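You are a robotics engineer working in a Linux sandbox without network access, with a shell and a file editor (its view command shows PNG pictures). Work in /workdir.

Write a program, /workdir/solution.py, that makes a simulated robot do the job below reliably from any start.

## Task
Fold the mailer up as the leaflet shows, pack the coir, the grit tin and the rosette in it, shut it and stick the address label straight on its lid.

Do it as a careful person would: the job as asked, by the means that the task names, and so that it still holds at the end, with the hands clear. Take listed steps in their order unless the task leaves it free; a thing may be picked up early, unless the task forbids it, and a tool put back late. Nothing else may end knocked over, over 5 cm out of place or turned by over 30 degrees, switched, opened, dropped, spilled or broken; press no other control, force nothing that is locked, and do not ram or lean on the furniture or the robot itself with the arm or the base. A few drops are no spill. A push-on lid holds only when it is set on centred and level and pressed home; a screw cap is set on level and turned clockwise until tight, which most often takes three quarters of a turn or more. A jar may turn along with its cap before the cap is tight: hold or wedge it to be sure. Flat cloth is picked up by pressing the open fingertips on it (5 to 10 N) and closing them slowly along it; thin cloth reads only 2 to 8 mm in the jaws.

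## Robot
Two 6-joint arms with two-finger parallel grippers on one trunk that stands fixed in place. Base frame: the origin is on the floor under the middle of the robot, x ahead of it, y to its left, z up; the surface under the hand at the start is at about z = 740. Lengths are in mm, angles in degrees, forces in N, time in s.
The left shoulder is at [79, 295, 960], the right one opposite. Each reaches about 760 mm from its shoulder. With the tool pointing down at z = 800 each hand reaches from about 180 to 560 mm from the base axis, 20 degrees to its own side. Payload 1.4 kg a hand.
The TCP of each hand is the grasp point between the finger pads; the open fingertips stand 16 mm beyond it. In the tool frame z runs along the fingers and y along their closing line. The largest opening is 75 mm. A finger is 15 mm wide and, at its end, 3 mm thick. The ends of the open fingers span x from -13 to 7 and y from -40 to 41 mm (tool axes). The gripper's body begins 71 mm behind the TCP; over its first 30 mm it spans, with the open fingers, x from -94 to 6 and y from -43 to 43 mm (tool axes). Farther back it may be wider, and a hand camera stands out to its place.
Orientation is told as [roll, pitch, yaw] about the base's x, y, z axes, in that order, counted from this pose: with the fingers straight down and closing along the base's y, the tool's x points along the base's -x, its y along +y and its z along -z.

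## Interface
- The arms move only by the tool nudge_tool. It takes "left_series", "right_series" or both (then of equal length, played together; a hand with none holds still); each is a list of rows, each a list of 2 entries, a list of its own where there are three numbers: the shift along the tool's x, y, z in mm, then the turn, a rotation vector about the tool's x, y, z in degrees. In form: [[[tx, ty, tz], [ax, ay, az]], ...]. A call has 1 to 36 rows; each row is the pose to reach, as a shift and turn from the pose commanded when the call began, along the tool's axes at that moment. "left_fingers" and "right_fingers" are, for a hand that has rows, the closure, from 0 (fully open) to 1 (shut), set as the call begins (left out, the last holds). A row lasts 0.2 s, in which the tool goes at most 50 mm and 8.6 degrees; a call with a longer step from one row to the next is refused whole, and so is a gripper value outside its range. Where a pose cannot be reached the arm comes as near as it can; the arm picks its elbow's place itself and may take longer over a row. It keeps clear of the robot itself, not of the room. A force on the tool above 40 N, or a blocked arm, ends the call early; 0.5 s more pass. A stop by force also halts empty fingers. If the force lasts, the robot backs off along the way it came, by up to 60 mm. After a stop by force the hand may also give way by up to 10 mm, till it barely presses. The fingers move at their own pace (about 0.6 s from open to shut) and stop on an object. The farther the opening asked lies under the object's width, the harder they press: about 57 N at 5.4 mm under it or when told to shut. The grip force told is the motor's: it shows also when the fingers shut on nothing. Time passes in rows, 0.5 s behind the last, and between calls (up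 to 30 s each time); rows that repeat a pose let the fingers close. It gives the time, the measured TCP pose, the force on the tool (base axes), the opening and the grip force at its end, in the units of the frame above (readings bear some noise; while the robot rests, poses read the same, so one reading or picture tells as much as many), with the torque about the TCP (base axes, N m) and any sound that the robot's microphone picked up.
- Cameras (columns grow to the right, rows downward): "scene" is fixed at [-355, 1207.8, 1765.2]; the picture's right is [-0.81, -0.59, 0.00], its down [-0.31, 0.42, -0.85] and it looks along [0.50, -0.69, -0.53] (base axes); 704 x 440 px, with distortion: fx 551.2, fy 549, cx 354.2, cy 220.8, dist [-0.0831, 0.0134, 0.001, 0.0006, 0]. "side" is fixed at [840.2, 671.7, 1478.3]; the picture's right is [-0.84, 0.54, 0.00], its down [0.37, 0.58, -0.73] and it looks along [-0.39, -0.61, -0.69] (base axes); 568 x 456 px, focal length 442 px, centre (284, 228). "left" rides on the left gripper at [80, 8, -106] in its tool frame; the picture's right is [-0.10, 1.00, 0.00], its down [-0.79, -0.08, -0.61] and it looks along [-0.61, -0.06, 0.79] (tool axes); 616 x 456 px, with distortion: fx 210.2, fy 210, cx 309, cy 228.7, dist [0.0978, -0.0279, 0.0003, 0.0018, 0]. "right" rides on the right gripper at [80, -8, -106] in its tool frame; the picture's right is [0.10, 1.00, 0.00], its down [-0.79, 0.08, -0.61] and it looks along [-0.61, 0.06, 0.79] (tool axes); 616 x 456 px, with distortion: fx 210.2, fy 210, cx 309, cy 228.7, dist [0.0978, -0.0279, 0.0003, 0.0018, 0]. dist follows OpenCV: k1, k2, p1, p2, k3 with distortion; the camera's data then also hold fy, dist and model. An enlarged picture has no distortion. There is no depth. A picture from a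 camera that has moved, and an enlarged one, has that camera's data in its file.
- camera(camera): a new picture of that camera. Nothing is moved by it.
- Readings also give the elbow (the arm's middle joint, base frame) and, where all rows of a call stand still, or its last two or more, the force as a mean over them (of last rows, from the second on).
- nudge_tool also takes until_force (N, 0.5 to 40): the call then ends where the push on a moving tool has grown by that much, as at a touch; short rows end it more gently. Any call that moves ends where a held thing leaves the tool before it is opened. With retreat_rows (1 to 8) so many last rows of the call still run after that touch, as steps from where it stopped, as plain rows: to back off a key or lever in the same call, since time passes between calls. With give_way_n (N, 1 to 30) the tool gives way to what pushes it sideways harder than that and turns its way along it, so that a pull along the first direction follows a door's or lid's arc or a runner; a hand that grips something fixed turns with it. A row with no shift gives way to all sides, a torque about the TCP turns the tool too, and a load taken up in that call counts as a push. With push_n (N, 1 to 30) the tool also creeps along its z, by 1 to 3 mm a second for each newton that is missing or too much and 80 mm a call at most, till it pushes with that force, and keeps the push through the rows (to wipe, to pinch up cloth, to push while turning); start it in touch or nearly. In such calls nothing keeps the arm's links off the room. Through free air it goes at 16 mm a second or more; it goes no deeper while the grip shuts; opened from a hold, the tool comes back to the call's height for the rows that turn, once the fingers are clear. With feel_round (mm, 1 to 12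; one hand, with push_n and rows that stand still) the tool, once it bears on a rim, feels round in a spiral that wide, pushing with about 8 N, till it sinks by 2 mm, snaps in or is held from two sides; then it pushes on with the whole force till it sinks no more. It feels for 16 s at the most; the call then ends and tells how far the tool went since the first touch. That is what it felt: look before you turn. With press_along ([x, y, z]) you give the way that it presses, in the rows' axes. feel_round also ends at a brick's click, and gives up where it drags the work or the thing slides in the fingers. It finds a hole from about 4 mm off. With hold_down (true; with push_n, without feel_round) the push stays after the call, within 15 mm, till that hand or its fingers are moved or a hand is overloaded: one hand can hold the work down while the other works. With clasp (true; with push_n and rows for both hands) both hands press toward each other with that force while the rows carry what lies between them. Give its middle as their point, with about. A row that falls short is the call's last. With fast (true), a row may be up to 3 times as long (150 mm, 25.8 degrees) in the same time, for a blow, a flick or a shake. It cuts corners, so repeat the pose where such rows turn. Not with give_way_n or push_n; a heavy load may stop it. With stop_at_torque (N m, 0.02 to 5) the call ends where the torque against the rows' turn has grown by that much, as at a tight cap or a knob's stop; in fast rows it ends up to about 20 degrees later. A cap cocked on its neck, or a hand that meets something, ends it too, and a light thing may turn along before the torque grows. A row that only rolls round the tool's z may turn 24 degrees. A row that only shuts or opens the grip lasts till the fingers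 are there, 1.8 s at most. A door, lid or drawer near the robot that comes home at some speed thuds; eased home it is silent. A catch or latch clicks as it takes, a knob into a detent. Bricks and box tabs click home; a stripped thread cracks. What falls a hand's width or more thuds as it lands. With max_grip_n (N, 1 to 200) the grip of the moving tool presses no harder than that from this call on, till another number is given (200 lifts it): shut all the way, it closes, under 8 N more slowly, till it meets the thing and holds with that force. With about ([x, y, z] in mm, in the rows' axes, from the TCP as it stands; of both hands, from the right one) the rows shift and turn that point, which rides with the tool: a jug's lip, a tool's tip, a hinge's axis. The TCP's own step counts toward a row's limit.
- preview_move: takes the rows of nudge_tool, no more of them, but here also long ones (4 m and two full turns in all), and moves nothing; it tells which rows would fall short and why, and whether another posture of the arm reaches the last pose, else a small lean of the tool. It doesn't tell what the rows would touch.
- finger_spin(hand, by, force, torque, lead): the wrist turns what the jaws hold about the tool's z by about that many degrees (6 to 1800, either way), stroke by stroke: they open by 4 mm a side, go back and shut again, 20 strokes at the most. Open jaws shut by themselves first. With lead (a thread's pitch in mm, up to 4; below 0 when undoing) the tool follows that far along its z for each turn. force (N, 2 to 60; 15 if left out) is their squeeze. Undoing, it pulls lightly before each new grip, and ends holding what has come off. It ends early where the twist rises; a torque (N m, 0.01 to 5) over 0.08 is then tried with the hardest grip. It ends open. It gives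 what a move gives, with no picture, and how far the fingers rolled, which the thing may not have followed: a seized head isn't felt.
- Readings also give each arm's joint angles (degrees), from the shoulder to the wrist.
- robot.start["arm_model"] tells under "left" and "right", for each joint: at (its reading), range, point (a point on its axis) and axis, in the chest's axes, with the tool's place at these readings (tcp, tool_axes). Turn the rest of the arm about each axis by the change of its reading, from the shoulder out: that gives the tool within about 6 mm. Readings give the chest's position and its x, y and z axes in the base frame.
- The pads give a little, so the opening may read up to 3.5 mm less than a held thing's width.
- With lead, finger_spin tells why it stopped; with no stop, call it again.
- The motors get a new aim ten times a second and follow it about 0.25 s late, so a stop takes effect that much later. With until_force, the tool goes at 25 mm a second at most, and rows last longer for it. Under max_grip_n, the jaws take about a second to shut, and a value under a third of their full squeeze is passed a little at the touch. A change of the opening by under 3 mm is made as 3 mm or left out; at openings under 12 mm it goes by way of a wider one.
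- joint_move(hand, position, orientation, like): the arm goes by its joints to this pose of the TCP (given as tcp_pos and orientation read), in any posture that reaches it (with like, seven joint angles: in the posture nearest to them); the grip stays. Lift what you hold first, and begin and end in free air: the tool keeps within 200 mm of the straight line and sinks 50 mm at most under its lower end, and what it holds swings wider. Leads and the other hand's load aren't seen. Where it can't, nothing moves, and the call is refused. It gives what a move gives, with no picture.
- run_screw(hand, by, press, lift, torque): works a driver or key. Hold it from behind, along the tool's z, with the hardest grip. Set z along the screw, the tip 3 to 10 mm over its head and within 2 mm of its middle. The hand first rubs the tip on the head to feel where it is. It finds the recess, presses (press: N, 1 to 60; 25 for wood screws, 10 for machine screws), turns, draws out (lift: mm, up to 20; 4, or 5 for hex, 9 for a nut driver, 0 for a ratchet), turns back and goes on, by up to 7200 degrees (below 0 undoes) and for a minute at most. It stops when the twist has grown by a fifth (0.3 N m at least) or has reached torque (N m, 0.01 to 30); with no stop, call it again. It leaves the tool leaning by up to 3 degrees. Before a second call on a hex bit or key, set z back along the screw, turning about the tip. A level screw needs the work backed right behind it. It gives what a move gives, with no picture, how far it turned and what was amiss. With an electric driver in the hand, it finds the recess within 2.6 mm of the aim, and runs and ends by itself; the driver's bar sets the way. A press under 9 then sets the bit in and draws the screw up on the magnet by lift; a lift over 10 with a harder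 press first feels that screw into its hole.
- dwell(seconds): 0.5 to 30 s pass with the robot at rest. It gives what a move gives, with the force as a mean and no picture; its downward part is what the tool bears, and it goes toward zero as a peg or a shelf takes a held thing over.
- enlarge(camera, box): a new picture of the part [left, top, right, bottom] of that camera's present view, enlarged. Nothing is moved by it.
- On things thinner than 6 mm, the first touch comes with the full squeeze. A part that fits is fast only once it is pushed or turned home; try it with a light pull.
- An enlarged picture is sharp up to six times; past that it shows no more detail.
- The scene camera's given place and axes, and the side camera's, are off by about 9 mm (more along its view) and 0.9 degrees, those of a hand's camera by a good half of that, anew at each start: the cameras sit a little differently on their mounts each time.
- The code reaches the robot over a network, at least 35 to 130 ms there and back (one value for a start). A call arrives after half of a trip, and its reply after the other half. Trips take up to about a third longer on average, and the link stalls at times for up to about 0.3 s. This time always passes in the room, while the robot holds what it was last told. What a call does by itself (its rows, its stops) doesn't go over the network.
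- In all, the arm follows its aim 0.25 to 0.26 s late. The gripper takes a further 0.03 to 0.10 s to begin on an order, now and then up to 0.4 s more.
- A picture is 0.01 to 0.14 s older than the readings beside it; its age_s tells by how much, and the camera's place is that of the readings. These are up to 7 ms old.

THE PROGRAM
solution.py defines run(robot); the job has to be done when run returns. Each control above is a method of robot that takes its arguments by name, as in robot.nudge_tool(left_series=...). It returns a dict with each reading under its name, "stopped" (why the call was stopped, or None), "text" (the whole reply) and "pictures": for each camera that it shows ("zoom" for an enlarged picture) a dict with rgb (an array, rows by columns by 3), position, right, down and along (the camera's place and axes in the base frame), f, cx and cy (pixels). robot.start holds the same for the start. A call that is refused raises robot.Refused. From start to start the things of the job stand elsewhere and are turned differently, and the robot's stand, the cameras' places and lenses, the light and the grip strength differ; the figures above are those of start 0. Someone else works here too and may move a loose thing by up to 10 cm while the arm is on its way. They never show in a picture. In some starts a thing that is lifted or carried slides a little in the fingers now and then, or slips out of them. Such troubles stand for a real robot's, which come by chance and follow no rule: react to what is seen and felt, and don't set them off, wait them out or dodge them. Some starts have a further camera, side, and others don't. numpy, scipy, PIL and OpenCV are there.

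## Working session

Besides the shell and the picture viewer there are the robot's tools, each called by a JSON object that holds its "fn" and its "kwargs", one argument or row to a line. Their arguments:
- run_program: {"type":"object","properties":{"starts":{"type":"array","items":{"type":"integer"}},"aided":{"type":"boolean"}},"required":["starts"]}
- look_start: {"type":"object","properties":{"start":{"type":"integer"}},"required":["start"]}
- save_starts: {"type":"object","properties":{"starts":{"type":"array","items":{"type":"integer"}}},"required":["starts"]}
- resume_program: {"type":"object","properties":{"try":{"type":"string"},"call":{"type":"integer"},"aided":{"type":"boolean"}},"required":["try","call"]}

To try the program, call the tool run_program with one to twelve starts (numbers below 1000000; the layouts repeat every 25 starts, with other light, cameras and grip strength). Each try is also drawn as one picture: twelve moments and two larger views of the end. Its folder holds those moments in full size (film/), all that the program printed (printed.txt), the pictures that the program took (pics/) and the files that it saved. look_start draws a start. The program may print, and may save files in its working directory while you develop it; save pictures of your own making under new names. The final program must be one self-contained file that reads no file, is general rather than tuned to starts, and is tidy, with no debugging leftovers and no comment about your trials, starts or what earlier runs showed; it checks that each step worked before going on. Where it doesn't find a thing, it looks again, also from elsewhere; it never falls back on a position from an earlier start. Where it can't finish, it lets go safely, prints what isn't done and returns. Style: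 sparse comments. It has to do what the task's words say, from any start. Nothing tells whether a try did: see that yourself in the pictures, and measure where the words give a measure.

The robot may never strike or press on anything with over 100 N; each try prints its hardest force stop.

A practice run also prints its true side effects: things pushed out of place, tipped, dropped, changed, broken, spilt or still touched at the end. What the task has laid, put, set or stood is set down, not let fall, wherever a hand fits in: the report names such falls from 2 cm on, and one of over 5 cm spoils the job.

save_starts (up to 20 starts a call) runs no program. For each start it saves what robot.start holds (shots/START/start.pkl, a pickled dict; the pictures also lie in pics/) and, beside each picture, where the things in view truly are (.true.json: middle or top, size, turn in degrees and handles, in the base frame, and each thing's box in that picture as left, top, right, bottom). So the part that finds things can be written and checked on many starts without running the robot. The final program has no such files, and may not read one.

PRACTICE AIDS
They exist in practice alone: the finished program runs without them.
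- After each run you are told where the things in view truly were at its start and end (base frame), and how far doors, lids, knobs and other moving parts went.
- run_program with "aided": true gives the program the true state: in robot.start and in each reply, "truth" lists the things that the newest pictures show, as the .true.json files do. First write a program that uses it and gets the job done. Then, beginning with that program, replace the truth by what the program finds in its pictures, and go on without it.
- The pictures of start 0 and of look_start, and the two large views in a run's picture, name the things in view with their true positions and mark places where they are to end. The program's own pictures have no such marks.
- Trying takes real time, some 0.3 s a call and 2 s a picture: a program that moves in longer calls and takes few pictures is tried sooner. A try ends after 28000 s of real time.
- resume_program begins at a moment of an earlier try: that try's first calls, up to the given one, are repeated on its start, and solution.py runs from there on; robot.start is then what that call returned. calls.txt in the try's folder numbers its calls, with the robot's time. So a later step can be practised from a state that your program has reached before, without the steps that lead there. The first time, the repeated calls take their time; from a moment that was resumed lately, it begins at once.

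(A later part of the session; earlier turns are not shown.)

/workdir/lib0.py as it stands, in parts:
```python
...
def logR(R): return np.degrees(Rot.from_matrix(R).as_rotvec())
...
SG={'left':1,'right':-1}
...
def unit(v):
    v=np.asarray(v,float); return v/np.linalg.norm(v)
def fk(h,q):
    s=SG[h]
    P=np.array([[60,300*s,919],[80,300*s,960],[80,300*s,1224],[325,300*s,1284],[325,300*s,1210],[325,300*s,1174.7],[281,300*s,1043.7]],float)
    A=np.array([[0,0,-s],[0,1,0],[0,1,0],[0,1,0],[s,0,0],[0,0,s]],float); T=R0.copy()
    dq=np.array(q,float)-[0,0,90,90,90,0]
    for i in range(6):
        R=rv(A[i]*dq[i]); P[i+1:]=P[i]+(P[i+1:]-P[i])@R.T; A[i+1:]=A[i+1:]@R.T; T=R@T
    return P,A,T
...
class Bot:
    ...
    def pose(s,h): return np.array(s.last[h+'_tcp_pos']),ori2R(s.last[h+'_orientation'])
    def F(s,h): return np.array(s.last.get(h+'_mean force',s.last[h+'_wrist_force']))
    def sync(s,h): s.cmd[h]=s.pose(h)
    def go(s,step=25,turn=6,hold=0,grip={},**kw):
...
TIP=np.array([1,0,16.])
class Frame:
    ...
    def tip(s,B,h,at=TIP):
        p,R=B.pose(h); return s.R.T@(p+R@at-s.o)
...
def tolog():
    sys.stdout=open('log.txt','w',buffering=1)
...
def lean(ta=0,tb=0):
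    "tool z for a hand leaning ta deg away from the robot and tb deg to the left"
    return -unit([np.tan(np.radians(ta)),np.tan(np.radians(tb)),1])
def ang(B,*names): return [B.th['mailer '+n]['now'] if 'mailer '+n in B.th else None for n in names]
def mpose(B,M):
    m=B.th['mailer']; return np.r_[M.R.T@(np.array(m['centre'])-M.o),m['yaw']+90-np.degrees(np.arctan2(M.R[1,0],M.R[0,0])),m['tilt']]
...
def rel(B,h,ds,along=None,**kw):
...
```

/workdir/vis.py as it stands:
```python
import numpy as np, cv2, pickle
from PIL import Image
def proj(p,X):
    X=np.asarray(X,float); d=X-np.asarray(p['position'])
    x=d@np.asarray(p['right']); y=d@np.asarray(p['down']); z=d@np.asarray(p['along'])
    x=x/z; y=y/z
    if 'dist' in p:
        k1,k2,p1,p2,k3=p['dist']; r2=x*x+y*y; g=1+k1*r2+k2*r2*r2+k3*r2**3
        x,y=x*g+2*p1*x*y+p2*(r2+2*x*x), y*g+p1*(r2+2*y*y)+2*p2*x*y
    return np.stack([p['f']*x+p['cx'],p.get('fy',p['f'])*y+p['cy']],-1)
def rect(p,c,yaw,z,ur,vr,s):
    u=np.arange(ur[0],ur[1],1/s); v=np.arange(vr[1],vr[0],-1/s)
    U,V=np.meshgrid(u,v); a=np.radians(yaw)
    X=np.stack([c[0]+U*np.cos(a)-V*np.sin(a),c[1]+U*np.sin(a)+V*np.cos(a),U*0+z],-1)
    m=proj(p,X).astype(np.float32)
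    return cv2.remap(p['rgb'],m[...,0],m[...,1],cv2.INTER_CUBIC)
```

```bash
cd /workdir; cat $(ls -d runs/* | tail -1)/log.txt | cut -c1-600; cat > t1.py <<'E'
from lib0 import *
import glob
D=pickle.load(open(sorted(glob.glob('runs/*/stiff.pkl'))[-1],'rb'))
X=[];Y=[]
for d in D:
    q=np.array(d['q'])[[0,1,3,4,5,6]]; P,A,T=fk(d['h'],q)
    J=np.vstack([np.cross(A,(P[6]-P[:6])/1000).T,A.T])
    e=np.r_[(d['cmd'][0]-d['pose'][0])/1000,np.radians(logR(d['cmd'][1]@d['pose'][1].T))]
    X.append(np.linalg.solve(J,e)); Y.append(-J.T@np.r_[d['F'],d['M']])
    if len(X)<22: print(d['h'],e[:3]*1000,d['F'],np.degrees(X[-1]).round(2),Y[-1].round(2))
X=np.array(X);Y=np.array(Y);np.set_printoptions(precision=2)
for h in SG:
  m=np.array([d['h']==h for d in D])
  for i in range(6):
    c=np.polyfit(X[m,i],Y[m,i],1); print(h,i,c,np.std(Y[m,i]-np.polyval(c,X[m,i])).round(3),np.std(Y[m,i]).round(3))
E
python3 t1.py
```

```text
  SHORT ["left hand out of reach, approached as far as the arm can: row 1 (row 1: the arm would meet the robot's body; short by 3.0 mm and 0.0 degrees)"]
  SHORT ["left hand out of reach, approached as far as the arm can: row 1 (row 1: the arm would meet the robot's body; short by 4.0 mm and 0.0 degrees)"]
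  SHORT ["left hand out of reach, approached as far as the arm can: row 1 (row 1: the arm would meet the robot's body; short by 4.0 mm and 0.0 degrees)"]
  SHORT ["left hand out of reach, approached as far as the arm can: row 1 (row 1: the arm would meet the robot's body; short by 4.0 mm and 0.0 degrees)"]
  SHORT ["left hand out of reach, approached as far as the arm can: row 1 (row 1: the arm would meet the robot's body; short by 4.0 mm and 0.0 degrees)"]
  SHORT ["left hand out of reach, approached as far as the arm can: row 1 (row 1: the arm would meet the robot's body; short by 4.0 mm and 1.0 degrees)"]
  STOP stopped in row 2 (left hand): the force on the tool passed its limit at 41 N (the readings are from after the stop); the commanded pose is now the measured one
  SHORT ["right hand out of reach, approached as far as the arm can: row 2 (row 2: the arm would meet the robot's body; short by 4.0 mm and 0.0 degrees)", 'stops so far: 1, the hardest at 41 N']
  SHORT ["right hand out of reach, approached as far as the arm can: row 1 (row 1: the arm would meet the robot's body; short by 4.0 mm and 0.0 degrees)", 'stops so far: 1, the hardest at 41 N']
  SHORT ["right hand out of reach, approached as far as the arm can: row 1 (row 1: the arm would meet the robot's body; short by 4.0 mm and 0.0 degrees)", 'stops so far: 1, the hardest at 41 N']
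  SHORT ["right hand out of reach, approached as far as the arm can: row 1 (row 1: the arm would meet the robot's body; short by 4.0 mm and 0.0 degrees)", 'stops so far: 1, the hardest at 41 N']
  SHORT ["right hand out of reach, approached as far as the arm can: row 1 (row 1: the arm would meet the robot's body; short by 4.0 mm and 1.0 degrees)", 'stops so far: 1, the hardest at 41 N']
  STOP stopped in row 2 (right hand): the force on the tool passed its limit at 51 N (the readings are from after the stop); the commanded pose is now the measured one
['stopped', 'text', 'time_s', 'left_tcp_pos', 'left_orientation', 'left_wrist_force', 'left_mean force', 'left_moment', 'left_grip_width', 'left_grasp_force', 'left_joint angles', 'left_elbow', 'right_tcp_pos', 'right_orientation', 'right_wrist_force', 'right_mean force', 'right_moment', 'right_grip_width', 'right_grasp_force', 'right_joint angles', 'right_elbow', "right joints allow a turn about the tool's z of", 'chest position', 'chest axes', 'stops so far', 'truth', 'pictures']
left [ 1.8  0.8 -1.7] [-0.1  0.2  2.3] [-0.2  0.4 -0.  -0.5  0.4  0.4] [-0.   0.3  0.1 -0.2  0.   0.1]
left [ 1.7  0.2 -1.8] [-0.7 -0.1  2.9] [-0.   0.4 -0.1 -0.5  0.4  0.4] [-0.1  0.4 -0.  -0.3  0.2  0. ]
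left [ 2.3  0.5 -3.2] [-1.8  0.9  4.8] [-0.2  0.7 -0.  -1.   0.3  0.3] [-0.1  0.6 -0.4 -0.6  0.1  0.1]
left [0. 0. 0.] [-0.7  1.5  5.2] [-0.  0. -0.  0.  0. -0.] [ 0.2  0.8  0.  -0.5 -0.1  0.1]
left [0. 0. 0.] [-2.1  1.6  5.7] [-0.  0. -0.  0.  0. -0.] [ 0.   0.6 -0.5 -0.8 -0.   0.1]
left [0. 0. 0.] [-1.8  0.9  5.3] [-0.  0. -0.  0.  0. -0.] [-0.1  0.6 -0.4 -0.7  0.   0.1]
left [0. 0. 0.] [-1.3  0.2  5. ] [-0.  0. -0.  0.  0. -0.] [-0.2  0.7 -0.1 -0.5  0.2  0.1]
left [0. 0. 0.] [-2.3  0.8  5.8] [-0.  0. -0.  0.  0. -0.] [-0.1  0.6 -0.5 -0.8  0.1  0.1]
left [0. 0. 0.] [-1.2  0.8  5.4] [-0.  0. -0.  0.  0. -0.] [-0.   0.8 -0.1 -0.5  0.   0.1]
left [-1.3  0.9  2.5] [ 2.5 -1.4 -3.4] [-0.1 -0.3 -0.3  1.2  0.  -0.2] [-0.1 -0.1  0.9  0.9  0.1  0. ]
left [-0.1 -2.3  0.4] [-1.3 -1.   2.5] [ 0.2  0.1 -0.   0.1 -0.6 -0.7] [-0.2  0.2 -0.5 -0.5  0.2 -0.2]
left [-0.  -2.2  0.2] [-0.6 -0.4  3.2] [ 0.2  0.2 -0.1  0.2 -0.6 -0.7] [-0.1  0.5 -0.1 -0.3  0.1 -0.2]
left [ 0.2 -1.2 -2.6] [-2.   2.  10.3] [ 0.3  0.5  0.  -0.6 -0.2 -0.7] [ 0.5  1.9  0.3 -0.8  0.4 -0.2]
left [ 0.5 -0.6 -4.9] [-1.8  6.8 18.6] [ 0.3  0.8  0.2 -1.3  0.1 -0.7] [ 1.6  3.9  1.4 -1.   0.3 -0.2]
left [ 7.8 -0.9 -4.5] [-4.2  7.6 16. ] [ 0.7  0.7 -0.2 -2.4  0.  -0.2] [ 1.8  3.   0.3 -1.4  0.1 -0.1]
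left [-4.3 -0.3 -4.6] [ 3.   8.4 16.6] [ 0.5  0.7  0.3 -0.1  0.8 -1. ] [ 2.2  4.4  3.4  0.2  0.2 -0.2]
left [ 1.   6.2 -4.7] [-3.  -4.3  5. ] [ 0.1  0.4 -0.4 -0.3  2.  -1.6] [-1.1  0.2 -1.4 -1.2  0.9 -0.4]
left [  2.9 -10.2  -4.3] [ 1.2 21.2 30.6] [ 1.1  1.2  0.5 -2.7 -2.   0.9] [ 5.2  7.5  4.9 -0.3 -0.8  0.1]
left [ 0.2 -2.1 -1.4] [-1.5  2.8 11.5] [ 0.4  0.3 -0.  -0.3 -0.4 -0.9] [ 0.7  2.3  0.6 -0.8  0.3 -0.2]
left [-0.2 -1.2  1.2] [ 0.3  0.6 -4. ] [ 0.1  0.1 -0.4  0.7 -0.4 -0.7] [ 0.2 -0.8 -0.2  0.3 -0.4  0.1]
left [ 0.7 -1.8 -1.7] [ 0.5 -0.1  2.6] [ 0.3  0.4  0.1 -0.7  0.2 -0.6] [-0.   1.2  0.8  0.3 -0.1  0. ]
left 0 [243.74  -0.47] 0.778 1.483
left 1 [325.27  -0.19] 1.274 3.153
left 2 [279.11   0.46] 0.837 1.323
left 3 [ 7.05 -0.33] 0.469 0.486
left 4 [19.93  0.08] 0.195 0.344
left 5 [10.96  0.04] 0.084 0.134
right 0 [269.72   0.13] 0.315 2.053
right 1 [134.28   3.44] 2.649 2.879
right 2 [17.64  1.11] 1.098 1.101
right 3 [25.71  0.27] 0.392 0.641
right 4 [13.75  0.21] 0.253 0.448
right 5 [ 7.5  -0.06] 0.094 0.108
```

```bash
cd /workdir; cat > t1.py <<'E'
from lib0 import *
import glob
from scipy.optimize import least_squares
D=pickle.load(open(sorted(glob.glob('runs/*/stiff.pkl'))[-1],'rb'))
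S=[]
for d in D:
    q=np.array(d['q'])[[0,1,3,4,5,6]]; P,A,T=fk(d['h'],q)
    J=np.vstack([np.cross(A,(P[6]-P[:6])/1000).T,A.T])
    e=np.r_[(d['cmd'][0]-d['pose'][0])/1000,np.radians(logR(d['cmd'][1]@d['pose'][1].T))]
    if np.abs(e).max()<1e-9 or d['pose'][0][0]<270: continue
    S.append((d['h'],J,e,np.r_[d['F'],d['M']]))
    print(d['h'],d['pose'][0],e[:3]*1000,d['F'],np.degrees(np.linalg.solve(J,e)).round(2),(-J.T@S[-1][3]).round(1))
E
python3 t1.py
```

```text
left [315.  281.7 763.4] [-0.1 -2.3  0.4] [-1.3 -1.   2.5] [ 0.2  0.1 -0.   0.1 -0.6 -0.7] [-0.2  0.2 -0.5 -0.5  0.2 -0.2]
left [314.9 281.6 753.6] [-0.  -2.2  0.2] [-0.6 -0.4  3.2] [ 0.2  0.2 -0.1  0.2 -0.6 -0.7] [-0.1  0.5 -0.  -0.3  0.1 -0.2]
left [314.7 280.6 752.4] [ 0.2 -1.2 -2.6] [-2.   2.  10.3] [ 0.3  0.5  0.  -0.6 -0.2 -0.7] [ 0.5  1.9  0.3 -0.8  0.4 -0.2]
left [314.4 280.  751.7] [ 0.5 -0.6 -4.9] [-1.8  6.8 18.6] [ 0.3  0.8  0.2 -1.3  0.1 -0.7] [ 1.6  3.9  1.4 -1.   0.4 -0.2]
left [315.1 280.  751.3] [ 7.8 -0.9 -4.5] [-4.2  7.6 16. ] [ 0.7  0.7 -0.2 -2.4  0.  -0.2] [ 1.8  3.   0.3 -1.3  0.1 -0.1]
left [311.2 280.  751.4] [-4.3 -0.3 -4.6] [ 3.   8.4 16.6] [ 0.5  0.7  0.3 -0.1  0.8 -1. ] [ 2.2  4.4  3.4  0.2  0.2 -0.2]
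left [314.3 285.2 751.5] [ 1.   6.2 -4.7] [-3.  -4.3  5. ] [ 0.1  0.4 -0.4 -0.3  2.  -1.6] [-1.1  0.2 -1.4 -1.2  0.9 -0.4]
left [311.6 277.6 751.1] [  2.9 -10.2  -4.3] [ 1.2 21.2 30.6] [ 1.1  1.2  0.5 -2.7 -2.   0.9] [ 5.2  7.5  4.9 -0.3 -0.8  0.1]
left [314.7 281.5 752.2] [ 0.2 -2.1 -1.4] [-1.5  2.8 11.5] [ 0.4  0.3 -0.  -0.3 -0.4 -0.9] [ 0.7  2.3  0.6 -0.8  0.3 -0.2]
left [315.1 280.6 772.6] [-0.2 -1.2  1.2] [ 0.3  0.6 -4. ] [ 0.1  0.1 -0.4  0.7 -0.4 -0.7] [ 0.2 -0.8 -0.2  0.3 -0.4  0.1]
left [517.7 280.1 765.6] [ 0.7 -1.8 -1.7] [ 0.5 -0.1  2.6] [ 0.3  0.4  0.1 -0.7  0.2 -0.6] [-0.   1.2  0.8  0.3 -0.1  0. ]
left [517.4 281.7 761.2] [ 1.  -3.4 -7.3] [-11.1  -2.5  22.4] [ 0.1  1.2  0.2 -1.8 -1.  -0.6] [-1.4  7.3  1.4 -0.1 -0.4  0. ]
left [517.3 282.1 759.7] [ 1.1 -3.8 -9.8] [-17.1  -4.   31.5] [-0.1  1.5  0.3 -2.2 -1.6 -0.6] [-2.3 10.   1.5 -0.3 -0.5 -0. ]
left [515.8 282.3 756.7] [ 2.6 -4.  -9.8] [-17.1  -4.5  32.4] [-0.2  1.6  0.3 -2.8 -1.7 -0.6] [-2.5 10.4  1.7 -0.2 -0.5  0. ]
right [ 305.8 -136.9  763.9] [-5.4  0.6 -0.1] [0.2 0.2 2.6] [-0.  -0.1  0.6  0.1 -1.  -0.5] [ 0.1  0.6  0.4  0.   0.1 -0.2]
right [ 303.4 -136.8  756.9] [-3.   0.5 -3.1] [ -1.5 -10.   21.8] [ 0.4  0.4  0.6 -0.9  0.2 -0.3] [ 2.2  4.5  1.1 -0.4  0.5 -0.2]
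right [ 301.6 -137.3  753.7] [-1.2  1.  -3.9] [ -2.3 -17.   32.7] [ 0.7  0.4  0.7 -1.7  0.8 -0.2] [ 3.7  6.8  1.4 -0.6  0.6 -0.1]
right [ 501.1 -151.6  758.6] [2.4 2.2 5.3] [-2.  -0.9  2.8] [-0.1 -0.9  0.5 -0.8 -0.6 -0.1] [ 0.1  0.7 -0.2 -0.3 -0.2 -0.1]
right [ 500.8 -152.7  754.6] [ 2.7  3.3 -0.7] [-6.   1.8 13.1] [-0.4 -0.2  0.5 -1.6 -1.8 -0. ] [-1.7  4.7  1.5 -0.  -0.4  0. ]
right [ 500.6 -152.7  753.6] [ 2.9  3.3 -3.7] [-8.4  3.  18.2] [-0.6  0.1  0.5 -1.9 -2.4 -0.1] [-2.6  6.6  2.1  0.1 -0.4  0.1]
right [ 500.6 -153.1  752.9] [ 2.9  3.7 -6. ] [-15.4   2.2  23.6] [-0.7  0.3  0.6 -2.3 -3.  -0.1] [-3.3  7.7  1.  -0.8 -0.7 -0.1]
right [ 503.  -153.9  752.7] [ 8.5  4.2 -5.8] [-20.8   4.3  27.6] [-1.1  0.6  0.4 -3.6 -3.3 -0.6] [-5.   8.8  0.6 -1.3 -0.5 -0.3]
right [ 500.5 -152.4  753.4] [-5.   3.2 -6.5] [-4.7  3.9 15.3] [-0.5 -0.1  0.5  0.4 -3.4  0.5] [-2.5  6.2  2.9  0.8 -0.3  0.1]
right [ 501.3 -150.6  753.3] [ 2.6 13.2 -6.4] [-14.1  -2.3  19.7] [-0.4  0.   0.2 -2.2 -5.2  0.9] [-1.2  5.9 -0.3 -1.3 -1.3 -0.1]
right [ 502.3 -155.8  752.8] [ 0.8 -5.6 -5.9] [-13.    9.2  23.7] [-1.3  0.3  0.6 -1.  -1.9 -0.4] [-6.   8.9  3.1  0.4  0.3 -0. ]
right [ 502.2 -152.9  754.1] [ 1.3  3.5 -3.2] [-12.1  -0.8  15.6] [-0.5  0.1  0.  -0.8 -2.2  0.8] [-1.5  4.7 -0.3 -1.  -0.7 -0.1]
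right [ 502.7 -153.3  768.4] [0.8 3.9 5.5] [ 2.3  1.8 -4. ] [-0.1 -1.1 -0.1  0.5 -1.5  0.8] [-0.5 -1.1  0.1  0.4  0.4  0. ]
```

```bash
cd /workdir; cat >> lib0.py <<'E'
KP=np.array([280,400,400,25,15,10.])
def give(B,h,F,at=TIP):
    "command shift that makes the point at of the tool push with F"
    q=np.array(B.last[h+'_joint angles'])[[0,1,3,4,5,6]]; P,A,T=fk(h,q)
    J=np.cross(A,(P[6]+T@at-P[:6])/1000).T
    return 1000*J@((J.T@np.array(F,float))/KP)
def hold(B,h,force=15,d=(0,0,-1),side=(0,0,0)):
    rel(B,h,[(0,0,0)]*7,d,push_n=4)
    g=give(B,h,unit(d)*(force-4)+side); n=int(np.linalg.norm(g)/8)+1
    rel(B,h,[g*min(1,i/n) for i in range(1,n+2)]); B.held=getattr(B,'held',{}); B.held[h]=g
def unhold(B,h,up=40):
    g=getattr(B,'held',{}).get(h,np.zeros(3)); rel(B,h,[-g/2,-g]+[-g+(0,0,up*i/3) for i in (1,2,3,3)]); B.sync(h)
def settle(B,h,pose,n=2,**k):
    for i in range(n):
        p,R=B.pose(h); e=pose[0]-p
        if np.linalg.norm(e)<1: break
        rel(B,h,[e,e],**k)
    B.cmd[h]=(np.array(pose[0]),B.cmd[h][1])
E
cat > dev.py <<'E'
from lib0 import *
PAD=np.array([7,37.5,16.]); EDGE=np.array([7,0,16.])
def st(B,M,tag,h,at,*names):
    o='right' if h=='left' else 'left'
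    print(tag,M.tip(B,h,at),B.F(h),'w',B.last[h+'_grip_width'],'o',B.F(o),ang(B,*names),mpose(B,M))
def wing(B):
    M=Frame(B); s=lambda t: st(B,M,t,'left',PAD,'left lid wing','lid','back wall')
    zA=lean(-20,-10); L=lambda b,z,tb=10: M((205,b,z),lean(-20,tb),at=PAD)
    B.go(left=[L(166,100),L(166,12)],right=[M((200,-60,100),zA),M((200,-60,18),zA)],grip={'left':0,'right':1},hold=1)
    hold(B,'right',20,side=M.R@(0,4,0)); s('hold')
    rel(B,'left',[(0,0,0)]*6,(0,0,-1),push_n=5); s('down')
    rel(B,'left',[M.R@(0,-min(42,7*i),0) for i in range(1,9)],(0,0,-1),push_n=5); s('pre')
    z0=M.tip(B,'left',PAD)[2]; f=B.F('left')[2]
    B.cmd['left']=L(124,z0+give(B,'left',(0,0,-7),PAD)[2])
    for w in [(124,6),(121,18),(116,30),(112,38),(106,40),(100,40)]:
        B.go(left=L(*w),step=6); s(w)
    G=lambda z: M((205,95,z),lean(-20,0),at=EDGE)
    B.go(left=G(38),step=8); s('centre')
    B.go(left=G(38),grip={'left':1},hold=4); s('shut')
E
cat > solution.py <<'E'
import sys; sys.path.insert(0,'/workdir')
from dev import *
def run(robot):
    tolog(); B=Bot(robot); wing(B)
E
```

```text
(no output)
```

{"fn": "run_program", "kwargs": {
  "starts": [15],
  "aided": true
}}

```text
start 15: the program ran to its end; ended at 24 s after 13 calls; force stops 0; side effects: parcel lid is still touched; picture: runs/033_start15/film.png
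truly, at the start (base frame, mm): mailer middle [368.0, 19.0, 741.0], turned -91.0 degrees; coir middle [482.0, 425.0, 760.0], turned -83.0 degrees; mailer inside top [372.0, 19.0, 743.0], turned -91.0 degrees; grit tin middle [398.0, 415.0, 760.0], turned -83.0 degrees; rosette middle [315.0, 407.0, 766.0], turned -83.0 degrees; address label middle [375.0, -320.0, 815.0], turned -100.0 degrees; mailer right front ear middle [269.0, -109.0, 741.0], turned to -0.0 degrees (shut 90.0, open 0.0); mailer front wall middle [269.0, 20.0, 741.0], turned to 0.0 degrees (shut 90.0, open 0.0); mailer right outer wall middle [366.0, -119.0, 741.0], turned to 0.0 degrees (shut 90.0, open 0.0); mailer right wall top middle [365.0, -157.0, 741.0], turned to 0.0 degrees (shut 90.0, open 0.0); mailer right inner wall middle [365.0, -194.0, 741.0], turned to 0.0 degrees (shut 90.0, open 0.0); mailer left front ear middle [272.0, 149.0, 741.0], turned to -0.0 degrees (shut 90.0, open 0.0); mailer right back ear middle [463.0, -111.0, 741.0], turned to 0.0 degrees (shut 90.0, open 0.0); mailer back wall middle [466.0, 18.0, 741.0], turned to -0.0 degrees (shut 90.0, open 0.0); mailer left outer wall middle [369.0, 157.0, 741.0], turned to 0.0 degrees (shut 90.0, open 0.0); goods board middle [398.0, 415.0, 744.0], turned -83.0 degrees
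truly, at the end (base frame, mm): mailer middle [368.0, 19.0, 742.0], turned -91.0 degrees; coir middle [482.0, 425.0, 760.0], turned -83.0 degrees; mailer inside top [372.0, 19.0, 743.0], turned -91.0 degrees; grit tin middle [398.0, 415.0, 760.0], turned -83.0 degrees; rosette middle [315.0, 407.0, 766.0], turned -83.0 degrees; address label middle [375.0, -320.0, 815.0], turned -100.0 degrees; mailer right lid wing middle [562.0, -101.0, 742.0], turned to 0.3 degrees (shut 90.0, open 0.0); mailer left lid wing middle [565.0, 132.0, 752.0], turned to 24.5 degrees (shut 90.0, open 0.0); mailer lid middle [563.0, 17.0, 741.0], turned to 0.0 degrees (shut 90.0, open 0.0); mailer right back ear middle [463.0, -111.0, 742.0], turned to 0.1 degrees (shut 90.0, open 0.0); mailer back wall middle [466.0, 18.0, 741.0], turned to -0.1 degrees (shut 90.0, open 0.0); mailer tuck flap middle [656.0, 16.0, 742.0], turned to 0.1 degrees (shut 90.0, open 0.0); mailer left back ear middle [466.0, 147.0, 742.0], turned to 0.0 degrees (shut 90.0, open 0.0); mailer right outer wall middle [366.0, -119.0, 742.0], turned to 0.0 degrees (shut 90.0, open 0.0); mailer left outer wall middle [369.0, 157.0, 742.0], turned to -0.0 degrees (shut 90.0, open 0.0); mailer right wall top middle [366.0, -157.0, 742.0], turned to -0.0 degrees (shut 90.0, open 0.0)
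truly, parts that move: mailer right front ear turns from 90 (shut) to 0 (open) degrees: -0 at the start, -0 to -0 on the way, -0 at the end; mailer front wall turns from 90 (shut) to 0 (open) degrees: 0 at the start, 0 to 0 on the way, 0 at the end; mailer right outer wall turns from 90 (shut) to 0 (open) degrees: 0 at the start, 0 to 0 on the way, 0 at the end; mailer right wall top turns from 90 (shut) to 0 (open) degrees: 0 at the start, 0 to 0 on the way, -0 at the end; mailer right inner wall turns from 90 (shut) to 0 (open) degrees: 0 at the start, 0 to 0 on the way, 0 at the end; mailer left front ear turns from 90 (shut) to 0 (open) degrees: -0 at the start, -0 to -0 on the way, -0 at the end; mailer right back ear turns from 90 (shut) to 0 (open) degrees: 0 at the start, 0 to 0.1 on the way, 0.1 at the end; mailer back wall turns from 90 (shut) to 0 (open) degrees: -0 at the start, -0.1 to -0 on the way, -0.1 at the end
```

```bash
cd /workdir; cat > lg <<'E'
#!/bin/bash
d=$(ls -d /workdir/runs/* | tail -1); [ -n "$1" ] && d=$(ls -d /workdir/runs/$1_*)
cat $d/log.txt | cut -c1-260; grep -A12 Traceback $d/printed.txt | tail -8; tail -1 $d/calls.txt
E
chmod +x lg; ./lg
```

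```text
hold [203.5 166.   14.4] [-1.3  0.4  3.1] w 74.9 o [ 0.2 -4.3 24.9] [0.0, 0.0, -0.0] [0. 0. 2. 0. 0.]
down [203.4 165.5  -3.2] [-1.1  0.2  2.8] w 74.9 o [ 0.2 -4.2 24.8] [0.0, 0.0, -0.0] [0. 0. 2. 0. 0.]
pre [203.7 148.8  -3.7] [-9.3  9.3  7.7] w 74.9 o [-1.6 -4.7 24.5] [-0.0, 0.0, -0.0] [0. 0. 2. 0. 0.]
(124, 6) [204.7 148.8   2.5] [ 0.6  5.5 -4.1] w 74.9 o [-2.1 -4.8 24.4] [3.7, 0.0, -0.1] [0. 0. 2. 0. 0.]
(121, 18) [204.5 146.6  14.9] [ 6.7  5.7 -4.4] w 74.9 o [-2.2 -4.8 24. ] [15.6, 0.0, -0.1] [0. 0. 2. 0. 0.]
(116, 30) [204.7 141.3  28. ] [ 0.4  6.6 -2.9] w 74.9 o [-1.7 -5.1 25.2] [29.4, 0.0, -0.1] [0. 0. 2. 0. 0.]
(112, 38) [204.8 136.   37.3] [-0.7  5.7 -1.2] w 74.9 o [-1.7 -4.2 24.1] [39.9, 0.0, -0.1] [0. 0. 2. 0. 0.]
(106, 40) [204.5 129.8  42.8] [-6.2  8.6  1.4] w 74.9 o [-1.8 -4.4 24.7] [48.7, 0.0, -0.1] [0. 0. 2. 0. 0.]
(100, 40) [204.3 124.6  45.9] [-8.9  9.6  4. ] w 74.9 o [-2.9 -3.7 23.9] [54.6, 0.0, -0.1] [0. 0. 2. 0. 0.]
centre [204.1 132.4  41.6] [-7.2  3.   1.5] w 74.9 o [-3.2 -6.  24.7] [24.5, 0.0, -0.1] [0. 0. 2. 0. 0.]
shut [205.  132.6  41.2] [-2.5  1.1  1.5] w 0.0 o [-2.3 -4.7 24.6] [24.5, 0.0, -0.1] [0. 0. 2. 0. 0.]
13 24.2 s nudge_tool
```

```bash
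cd /workdir; ls; wc -l *.py; cat lib0.py
```

```text
__pycache__
cat.py
dev.py
lg
lib0.py
pics
plotlay.py
runs
shots
solution.py
start0
t1.py
v
vis.py
   10 cat.py
   19 dev.py
  159 lib0.py
   25 plotlay.py
    4 solution.py
   12 t1.py
   16 vis.py
  245 total
import numpy as np, json, pickle, os, sys
from PIL import Image
from scipy.spatial.transform import Rotation as Rot
R0=np.diag([-1.,1,-1])
def ori2R(o): return Rot.from_euler('xyz',o,degrees=True).as_matrix()@R0
def R2ori(R): return Rot.from_matrix(R@R0).as_euler('xyz',degrees=True)
def rv(v): return Rot.from_rotvec(np.radians(v)).as_matrix()
def logR(R): return np.degrees(Rot.from_matrix(R).as_rotvec())
np.set_printoptions(precision=1,suppress=True,linewidth=150)
from vis import proj
SG={'left':1,'right':-1}
LIM=np.array([[-148,173],[-88,118],[2,175],[-88,88],[2,178],[-118,118.]])
def unit(v):
    v=np.asarray(v,float); return v/np.linalg.norm(v)
def fk(h,q):
    s=SG[h]
    P=np.array([[60,300*s,919],[80,300*s,960],[80,300*s,1224],[325,300*s,1284],[325,300*s,1210],[325,300*s,1174.7],[281,300*s,1043.7]],float)
    A=np.array([[0,0,-s],[0,1,0],[0,1,0],[0,1,0],[s,0,0],[0,0,s]],float); T=R0.copy()
    dq=np.array(q,float)-[0,0,90,90,90,0]
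    for i in range(6):
        R=rv(A[i]*dq[i]); P[i+1:]=P[i]+(P[i+1:]-P[i])@R.T; A[i+1:]=A[i+1:]@R.T; T=R@T
    return P,A,T
def ik(h,p,R):
    s=SG[h]; W=np.asarray(p,float)+R@[-44,0,-166.3]-[60,300*s,960]
    az=np.arctan2(W[1],W[0]); Rz=rv([0,0,np.degrees(az)]); W=Rz.T@W; T=Rz.T@R
    z=T[:,2]; pitch=np.arctan2(-z[0],-z[2]); side=np.arcsin(np.clip(z[1],-1,1))
    X=W[0]-20+74*np.sin(pitch); Z=W[2]+74*np.cos(pitch)
    L1,L2=264,np.hypot(245,60); D=np.hypot(X,Z)
    c=(D*D-L1*L1-L2*L2)/(2*L1*L2); e=np.arccos(np.clip(c,-1,1))
    q2=np.arctan2(X,Z)-np.arctan2(L2*np.sin(e),L1+L2*np.cos(e)); q3=e+np.arctan2(60,245)
    M=(rv([0,np.degrees(pitch),0])@rv([np.degrees(side),0,0])).T@T@R0
    q=np.degrees([-s*az,q2,q3,np.pi+pitch-q2-q3,np.pi/2+s*side,s*np.arctan2(M[1,0],M[0,0])])
    m=min((q-LIM[:,0]).min(),(LIM[:,1]-q).min(),(L1+L2-D)*.5)
    return q,m
def toolR(z,x):
    z=unit(z); x=unit(x-z*np.dot(x,z)); return np.stack([x,np.cross(z,x),z],1)
class Bot:
    def __init__(s,robot):
        s.r=robot; s.last=robot.start; s.cmd={}; s.th={}; s.note(robot.start)
        for h in SG: s.sync(h)
    def note(s,r):
        if 'left_tcp_pos' in r: s.last=r
        for t in r.get('truth',[]): s.th[t['name']]=t
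        return r
    def pose(s,h): return np.array(s.last[h+'_tcp_pos']),ori2R(s.last[h+'_orientation'])
    def F(s,h): return np.array(s.last.get(h+'_mean force',s.last[h+'_wrist_force']))
    def sync(s,h): s.cmd[h]=s.pose(h)
    def go(s,step=25,turn=6,hold=0,grip={},**kw):
        ways={h:kw.pop(h) for h in SG if h in kw}
        ways={h:[s.cmd[h]]+[(np.array(p,float),R) for p,R in (w if isinstance(w,list) else [w])] for h,w in ways.items()}
        rows={h:[] for h in ways}
        for k in range(1,max(len(w) for w in ways.values())):
            seg={h:(w[min(k-1,len(w)-1)],w[min(k,len(w)-1)]) for h,w in ways.items()}
            n=max(int(np.ceil(max(np.linalg.norm(b[0]-a[0])/step,np.linalg.norm(logR(a[1].T@b[1]))/turn,1e-3))) for a,b in seg.values())
            for h,(a,b) in seg.items():
                d=logR(a[1].T@b[1])
                rows[h]+=[(a[0]+(b[0]-a[0])*i/n,a[1]@rv(d*i/n)) for i in range(1,n+1)]
        for h in rows: rows[h]+=[rows[h][-1]]*hold
        N=len(next(iter(rows.values())))
        for i in range(0,N,36):
            a=dict(kw)
            for h in rows:
                p0,Rc=s.cmd[h]
                a[h+'_series']=[[(Rc.T@(p-p0)).round(3).tolist(),logR(Rc.T@R).round(3).tolist()] for p,R in rows[h][i:i+36]]
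                if h in grip: a[h+'_fingers']=float(grip[h])
            r=s.note(s.r.nudge_tool(**a))
            for h in rows: s.cmd[h]=rows[h][i:i+36][-1]
            for h in rows:
                if h+' hand out of reach' in r['text']: print('  SHORT',extra(r)); s.sync(h)
            if r['stopped']:
                print('  STOP',r['stopped'])
                for h in rows: s.sync(h)
                break
        return r
    def show(s,tag,*hs):
        for h in hs or SG:
            p,R=s.pose(h)
            print(f"{tag} t={s.last['time_s']} {h} p={p} err={p-s.cmd[h][0]} rot={logR(R@s.cmd[h][1].T)} F={s.F(h)} w={s.last[h+'_grip_width']}")
    def angles(s,*keys):
        print('   ',' | '.join(f"{n[7:]} {t['now']:.0f}" for n,t in s.th.items() if 'now' in t and (any(k in n for k in keys) if keys else abs(t['now'])>1.5)),'| M',s.th['mailer']['centre'],s.th['mailer']['yaw'],s.th['mailer']['tilt'])
    def zoom(s,cam,X,w,name):
        c=proj(s.r.start['pictures'][cam] if cam in s.r.start.get('pictures',{}) else s.pic(cam),X)
        H,W=(440,704) if cam=='scene' else (456,568)
        h=w*H/W; x=np.clip(c[0],w,W-w); y=np.clip(c[1],h,H-h)
        r=s.note(s.r.enlarge(camera=cam,box=[int(x-w),int(y-h),int(x+w),int(y+h)]))
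        p=r['pictures']['zoom']; Image.fromarray(p['rgb']).save(name+'.png'); return p
    def pic(s,cam,name=None):
        p=s.note(s.r.camera(camera=cam))['pictures'][cam]
        if name: Image.fromarray(p['rgb']).save(name+'.png')
        return p
TIP=np.array([1,0,16.])
class Frame:
    def __init__(s,B):
        m=B.th['mailer']; s.o=np.array([m['centre'][0],m['centre'][1],740.]); s.R=rv([0,0,m['yaw']+90])
    def __call__(s,tip,z=(0,0,-1),x=(-1,0,0),at=TIP):
        R=s.R@toolR(z,np.array(x,float)); return s.o+s.R@np.array(tip,float)-R@at,R
    def tip(s,B,h,at=TIP):
        p,R=B.pose(h); return s.R.T@(p+R@at-s.o)
def sd(a): return np.sin(np.radians(a))
def cd(a): return np.cos(np.radians(a))
def tolog():
    sys.stdout=open('log.txt','w',buffering=1)
def extra(r):
    return [l for l in r['text'].split('\n') if not l.startswith(('left_','right_','chest','time_s','left joints','right joints'))]
CAM={'left':dict(position=[80,8,-106],right=unit([-.1,1,0]),down=unit([-.79,-.08,-.61]),along=unit([-.61,-.06,.79]),f=210.2,cx=309,cy=228.7,dist=[.0978,-.0279,.0003,.0018,0]),
     'right':dict(position=[80,-8,-106],right=unit([.1,1,0]),down=unit([-.79,.08,-.61]),along=unit([-.61,.06,.79]),f=210.2,cx=309,cy=228.7,dist=[.0978,-.0279,.0003,.0018,0])}
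def hzoom(B,h,at,w,name):
    c=proj(CAM[h],at); hh=w*456/616
    r=B.note(B.r.enlarge(camera=h,box=[int(c[0]-w),int(c[1]-hh),int(c[0]+w),int(c[1]+hh)]))
    p=r['pictures']['zoom']; Image.fromarray(p['rgb']).save(name+'.png'); return p
def touch(B,h,force=6,depth=25,d=(0,0,-1)):
    p,R=B.cmd[h]; o=sys.stdout; sys.stdout=open(os.devnull,'w')
    r=B.go(**{h:(p+np.array(d)*depth,R)},step=3,until_force=force); sys.stdout=o
    if not r['stopped']: print('  no touch')
    return r
def shift(B,h,d,**k):
    p,R=B.cmd[h]; return B.go(**{h:(p+np.array(d),R)},**k)
def press(B,h,force=18):
    touch(B,h,8)
    for i in range(4):
        f=B.F(h)[2]
        if f>force-2: break
        shift(B,h,(0,0,-min(4,(force-f)/3)),hold=1)
def lean(ta=0,tb=0):
    "tool z for a hand leaning ta deg away from the robot and tb deg to the left"
    return -unit([np.tan(np.radians(ta)),np.tan(np.radians(tb)),1])
def ang(B,*names): return [B.th['mailer '+n]['now'] if 'mailer '+n in B.th else None for n in names]
def mpose(B,M):
    m=B.th['mailer']; return np.r_[M.R.T@(np.array(m['centre'])-M.o),m['yaw']+90-np.degrees(np.arctan2(M.R[1,0],M.R[0,0])),m['tilt']]
def pin(B,h,force=20,d=(0,0,-1),rows=8):
    R=B.cmd[h][1]
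    r=B.note(B.r.nudge_tool(**{h+'_series':[[[0,0,0],[0,0,0]]]*rows},push_n=force,press_along=(R.T@unit(d)).round(4).tolist(),hold_down=True))
    B.sync(h); return r
def rel(B,h,ds,along=None,**kw):
    "rows as base-frame shifts from the present command"
    p,R=B.cmd[h]
    if along is not None: kw['press_along']=(R.T@unit(along)).round(4).tolist()
    r=B.note(B.r.nudge_tool(**{h+'_series':[[(R.T@np.array(d,float)).round(3).tolist(),[0,0,0]] for d in ds]},**kw))
    B.cmd[h]=(p+ds[-1],R)
    if r['stopped']: print('  STOP',r['stopped']); B.sync(h)
    return r
KP=np.array([280,400,400,25,15,10.])
def give(B,h,F,at=TIP):
    "command shift that makes the point at of the tool push with F"
    q=np.array(B.last[h+'_joint angles'])[[0,1,3,4,5,6]]; P,A,T=fk(h,q)
    J=np.cross(A,(P[6]+T@at-P[:6])/1000).T
    return 1000*J@((J.T@np.array(F,float))/KP)
def hold(B,h,force=15,d=(0,0,-1),side=(0,0,0)):
    rel(B,h,[(0,0,0)]*7,d,push_n=4)
    g=give(B,h,unit(d)*(force-4)+side); n=int(np.linalg.norm(g)/8)+1
    rel(B,h,[g*min(1,i/n) for i in range(1,n+2)]); B.held=getattr(B,'held',{}); B.held[h]=g
def unhold(B,h,up=40):
    g=getattr(B,'held',{}).get(h,np.zeros(3)); rel(B,h,[-g/2,-g]+[-g+(0,0,up*i/3) for i in (1,2,3,3)]); B.sync(h)
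def settle(B,h,pose,n=2,**k):
    for i in range(n):
        p,R=B.pose(h); e=pose[0]-p
        if np.linalg.norm(e)<1: break
        rel(B,h,[e,e],**k)
    B.cmd[h]=(np.array(pose[0]),B.cmd[h][1])
```

```bash
cd /workdir; cat dev.py; cat solution.py; cat lg; cat cat.py; cat plotlay.py; cat vis.py
```

```text
from lib0 import *
PAD=np.array([7,37.5,16.]); EDGE=np.array([7,0,16.])
def st(B,M,tag,h,at,*names):
    o='right' if h=='left' else 'left'
    print(tag,M.tip(B,h,at),B.F(h),'w',B.last[h+'_grip_width'],'o',B.F(o),ang(B,*names),mpose(B,M))
def wing(B):
    M=Frame(B); s=lambda t: st(B,M,t,'left',PAD,'left lid wing','lid','back wall')
    zA=lean(-20,-10); L=lambda b,z,tb=10: M((205,b,z),lean(-20,tb),at=PAD)
    B.go(left=[L(166,100),L(166,12)],right=[M((200,-60,100),zA),M((200,-60,18),zA)],grip={'left':0,'right':1},hold=1)
    hold(B,'right',20,side=M.R@(0,4,0)); s('hold')
    rel(B,'left',[(0,0,0)]*6,(0,0,-1),push_n=5); s('down')
    rel(B,'left',[M.R@(0,-min(42,7*i),0) for i in range(1,9)],(0,0,-1),push_n=5); s('pre')
    z0=M.tip(B,'left',PAD)[2]; f=B.F('left')[2]
    B.cmd['left']=L(124,z0+give(B,'left',(0,0,-7),PAD)[2])
    for w in [(124,6),(121,18),(116,30),(112,38),(106,40),(100,40)]:
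        B.go(left=L(*w),step=6); s(w)
    G=lambda z: M((205,95,z),lean(-20,0),at=EDGE)
    B.go(left=G(38),step=8); s('centre')
    B.go(left=G(38),grip={'left':1},hold=4); s('shut')
import sys; sys.path.insert(0,'/workdir')
from dev import *
def run(robot):
    tolog(); B=Bot(robot); wing(B)
#!/bin/bash
d=$(ls -d /workdir/runs/* | tail -1); [ -n "$1" ] && d=$(ls -d /workdir/runs/$1_*)
cat $d/log.txt | cut -c1-260; grep -A12 Traceback $d/printed.txt | tail -8; tail -1 $d/calls.txt
import sys,glob
from PIL import Image
d=sorted(glob.glob('/workdir/runs/*'))[-1] if not sys.argv[1].isdigit() else glob.glob('/workdir/runs/%s_*'%sys.argv[1])[0]
names=[a for a in sys.argv[1:] if not a.isdigit()]
fs=[f for n in names for f in sorted(glob.glob(d+'/'+n+'.png'))]
ims=[Image.open(f) for f in fs]; n=len(ims); c=1 if n==1 else 2 if n<=4 else 3 if n<=9 else 4
w=min(704,1600//c); h=int(w*max(i.size[1]/i.size[0] for i in ims))
W=Image.new('RGB',(w*c,h*((n+c-1)//c)))
for j,i in enumerate(ims): W.paste(i.resize((w,int(w*i.size[1]/i.size[0])),Image.LANCZOS),((j%c)*w,(j//c)*h))
W.save('/workdir/v/a.png'); print(d,[f.split('/')[-1] for f in fs])
import json,glob,numpy as np,cv2
from PIL import Image
half=[(-134,0),(-134,100),(-131,163),(-67,163),(-67,172),(-60,179),(-60,251),(60,251),(60,179),(67,172),(67,165),(131,165),(133,94),(170,155),(250,155),(258,94),(320,89),(320,0)]
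OUT=np.array(half+[(a,-b) for a,b in half[::-1]],float)
def R2(d): a=np.radians(d); return np.array([[np.cos(a),-np.sin(a)],[np.sin(a),np.cos(a)]])
import pickle
def lay(n):
    T={}
    for f in glob.glob(f'shots/{n}/**/*.true.json',recursive=True):
        d=json.load(open(f)); d=d if isinstance(d,list) else d.get('things',d)
        for t in d: T[t['name']]=t
    return T
if __name__=='__main__':
    s=.25; W,H=300,230; img=np.full((H*5,W*5,3),255,np.uint8)
    for n in range(25):
        T=lay(n); ox,oy=(n%5)*W,(n//5)*H
        px=lambda P: np.stack([ox+W/2-P[:,1]*s,oy+H-P[:,0]*s],1).astype(np.int32)
        m=T['mailer']; cv2.polylines(img,[px(OUT@R2(m['yaw']+90).T+m['centre'][:2])],True,(150,90,0))
        for k,t in T.items():
            if k.startswith('mailer') or 'size' not in t or 'centre' not in t: continue
            a,b=np.array(t['size'][:2])/2; Q=np.array([[a,b],[a,-b],[-a,-b],[-a,b]])@R2(t.get('yaw',0)).T+t['centre'][:2]
            cv2.polylines(img,[px(Q)],True,(0,0,200))
        for y in (300,-300): cv2.circle(img,tuple(px(np.array([[60,y]]))[0].tolist()),int(535*s),(200,200,200))
        cv2.putText(img,f"{n} {m['centre'][0]:.0f},{m['centre'][1]:.0f},{m['yaw']+90:.0f}",(ox+3,oy+12),0,.45,(0,0,0)); cv2.rectangle(img,(ox,oy),(ox+W,oy+H),(0,0,0))
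    print(sorted(T)); Image.fromarray(img).save('v/b.png')
import numpy as np, cv2, pickle
from PIL import Image
def proj(p,X):
    X=np.asarray(X,float); d=X-np.asarray(p['position'])
    x=d@np.asarray(p['right']); y=d@np.asarray(p['down']); z=d@np.asarray(p['along'])
    x=x/z; y=y/z
    if 'dist' in p:
        k1,k2,p1,p2,k3=p['dist']; r2=x*x+y*y; g=1+k1*r2+k2*r2*r2+k3*r2**3
        x,y=x*g+2*p1*x*y+p2*(r2+2*x*x), y*g+p1*(r2+2*y*y)+2*p2*x*y
    return np.stack([p['f']*x+p['cx'],p.get('fy',p['f'])*y+p['cy']],-1)
def rect(p,c,yaw,z,ur,vr,s):
    u=np.arange(ur[0],ur[1],1/s); v=np.arange(vr[1],vr[0],-1/s)
    U,V=np.meshgrid(u,v); a=np.radians(yaw)
    X=np.stack([c[0]+U*np.cos(a)-V*np.sin(a),c[1]+U*np.sin(a)+V*np.cos(a),U*0+z],-1)
    m=proj(p,X).astype(np.float32)
    return cv2.remap(p['rgb'],m[...,0],m[...,1],cv2.INTER_CUBIC)
```

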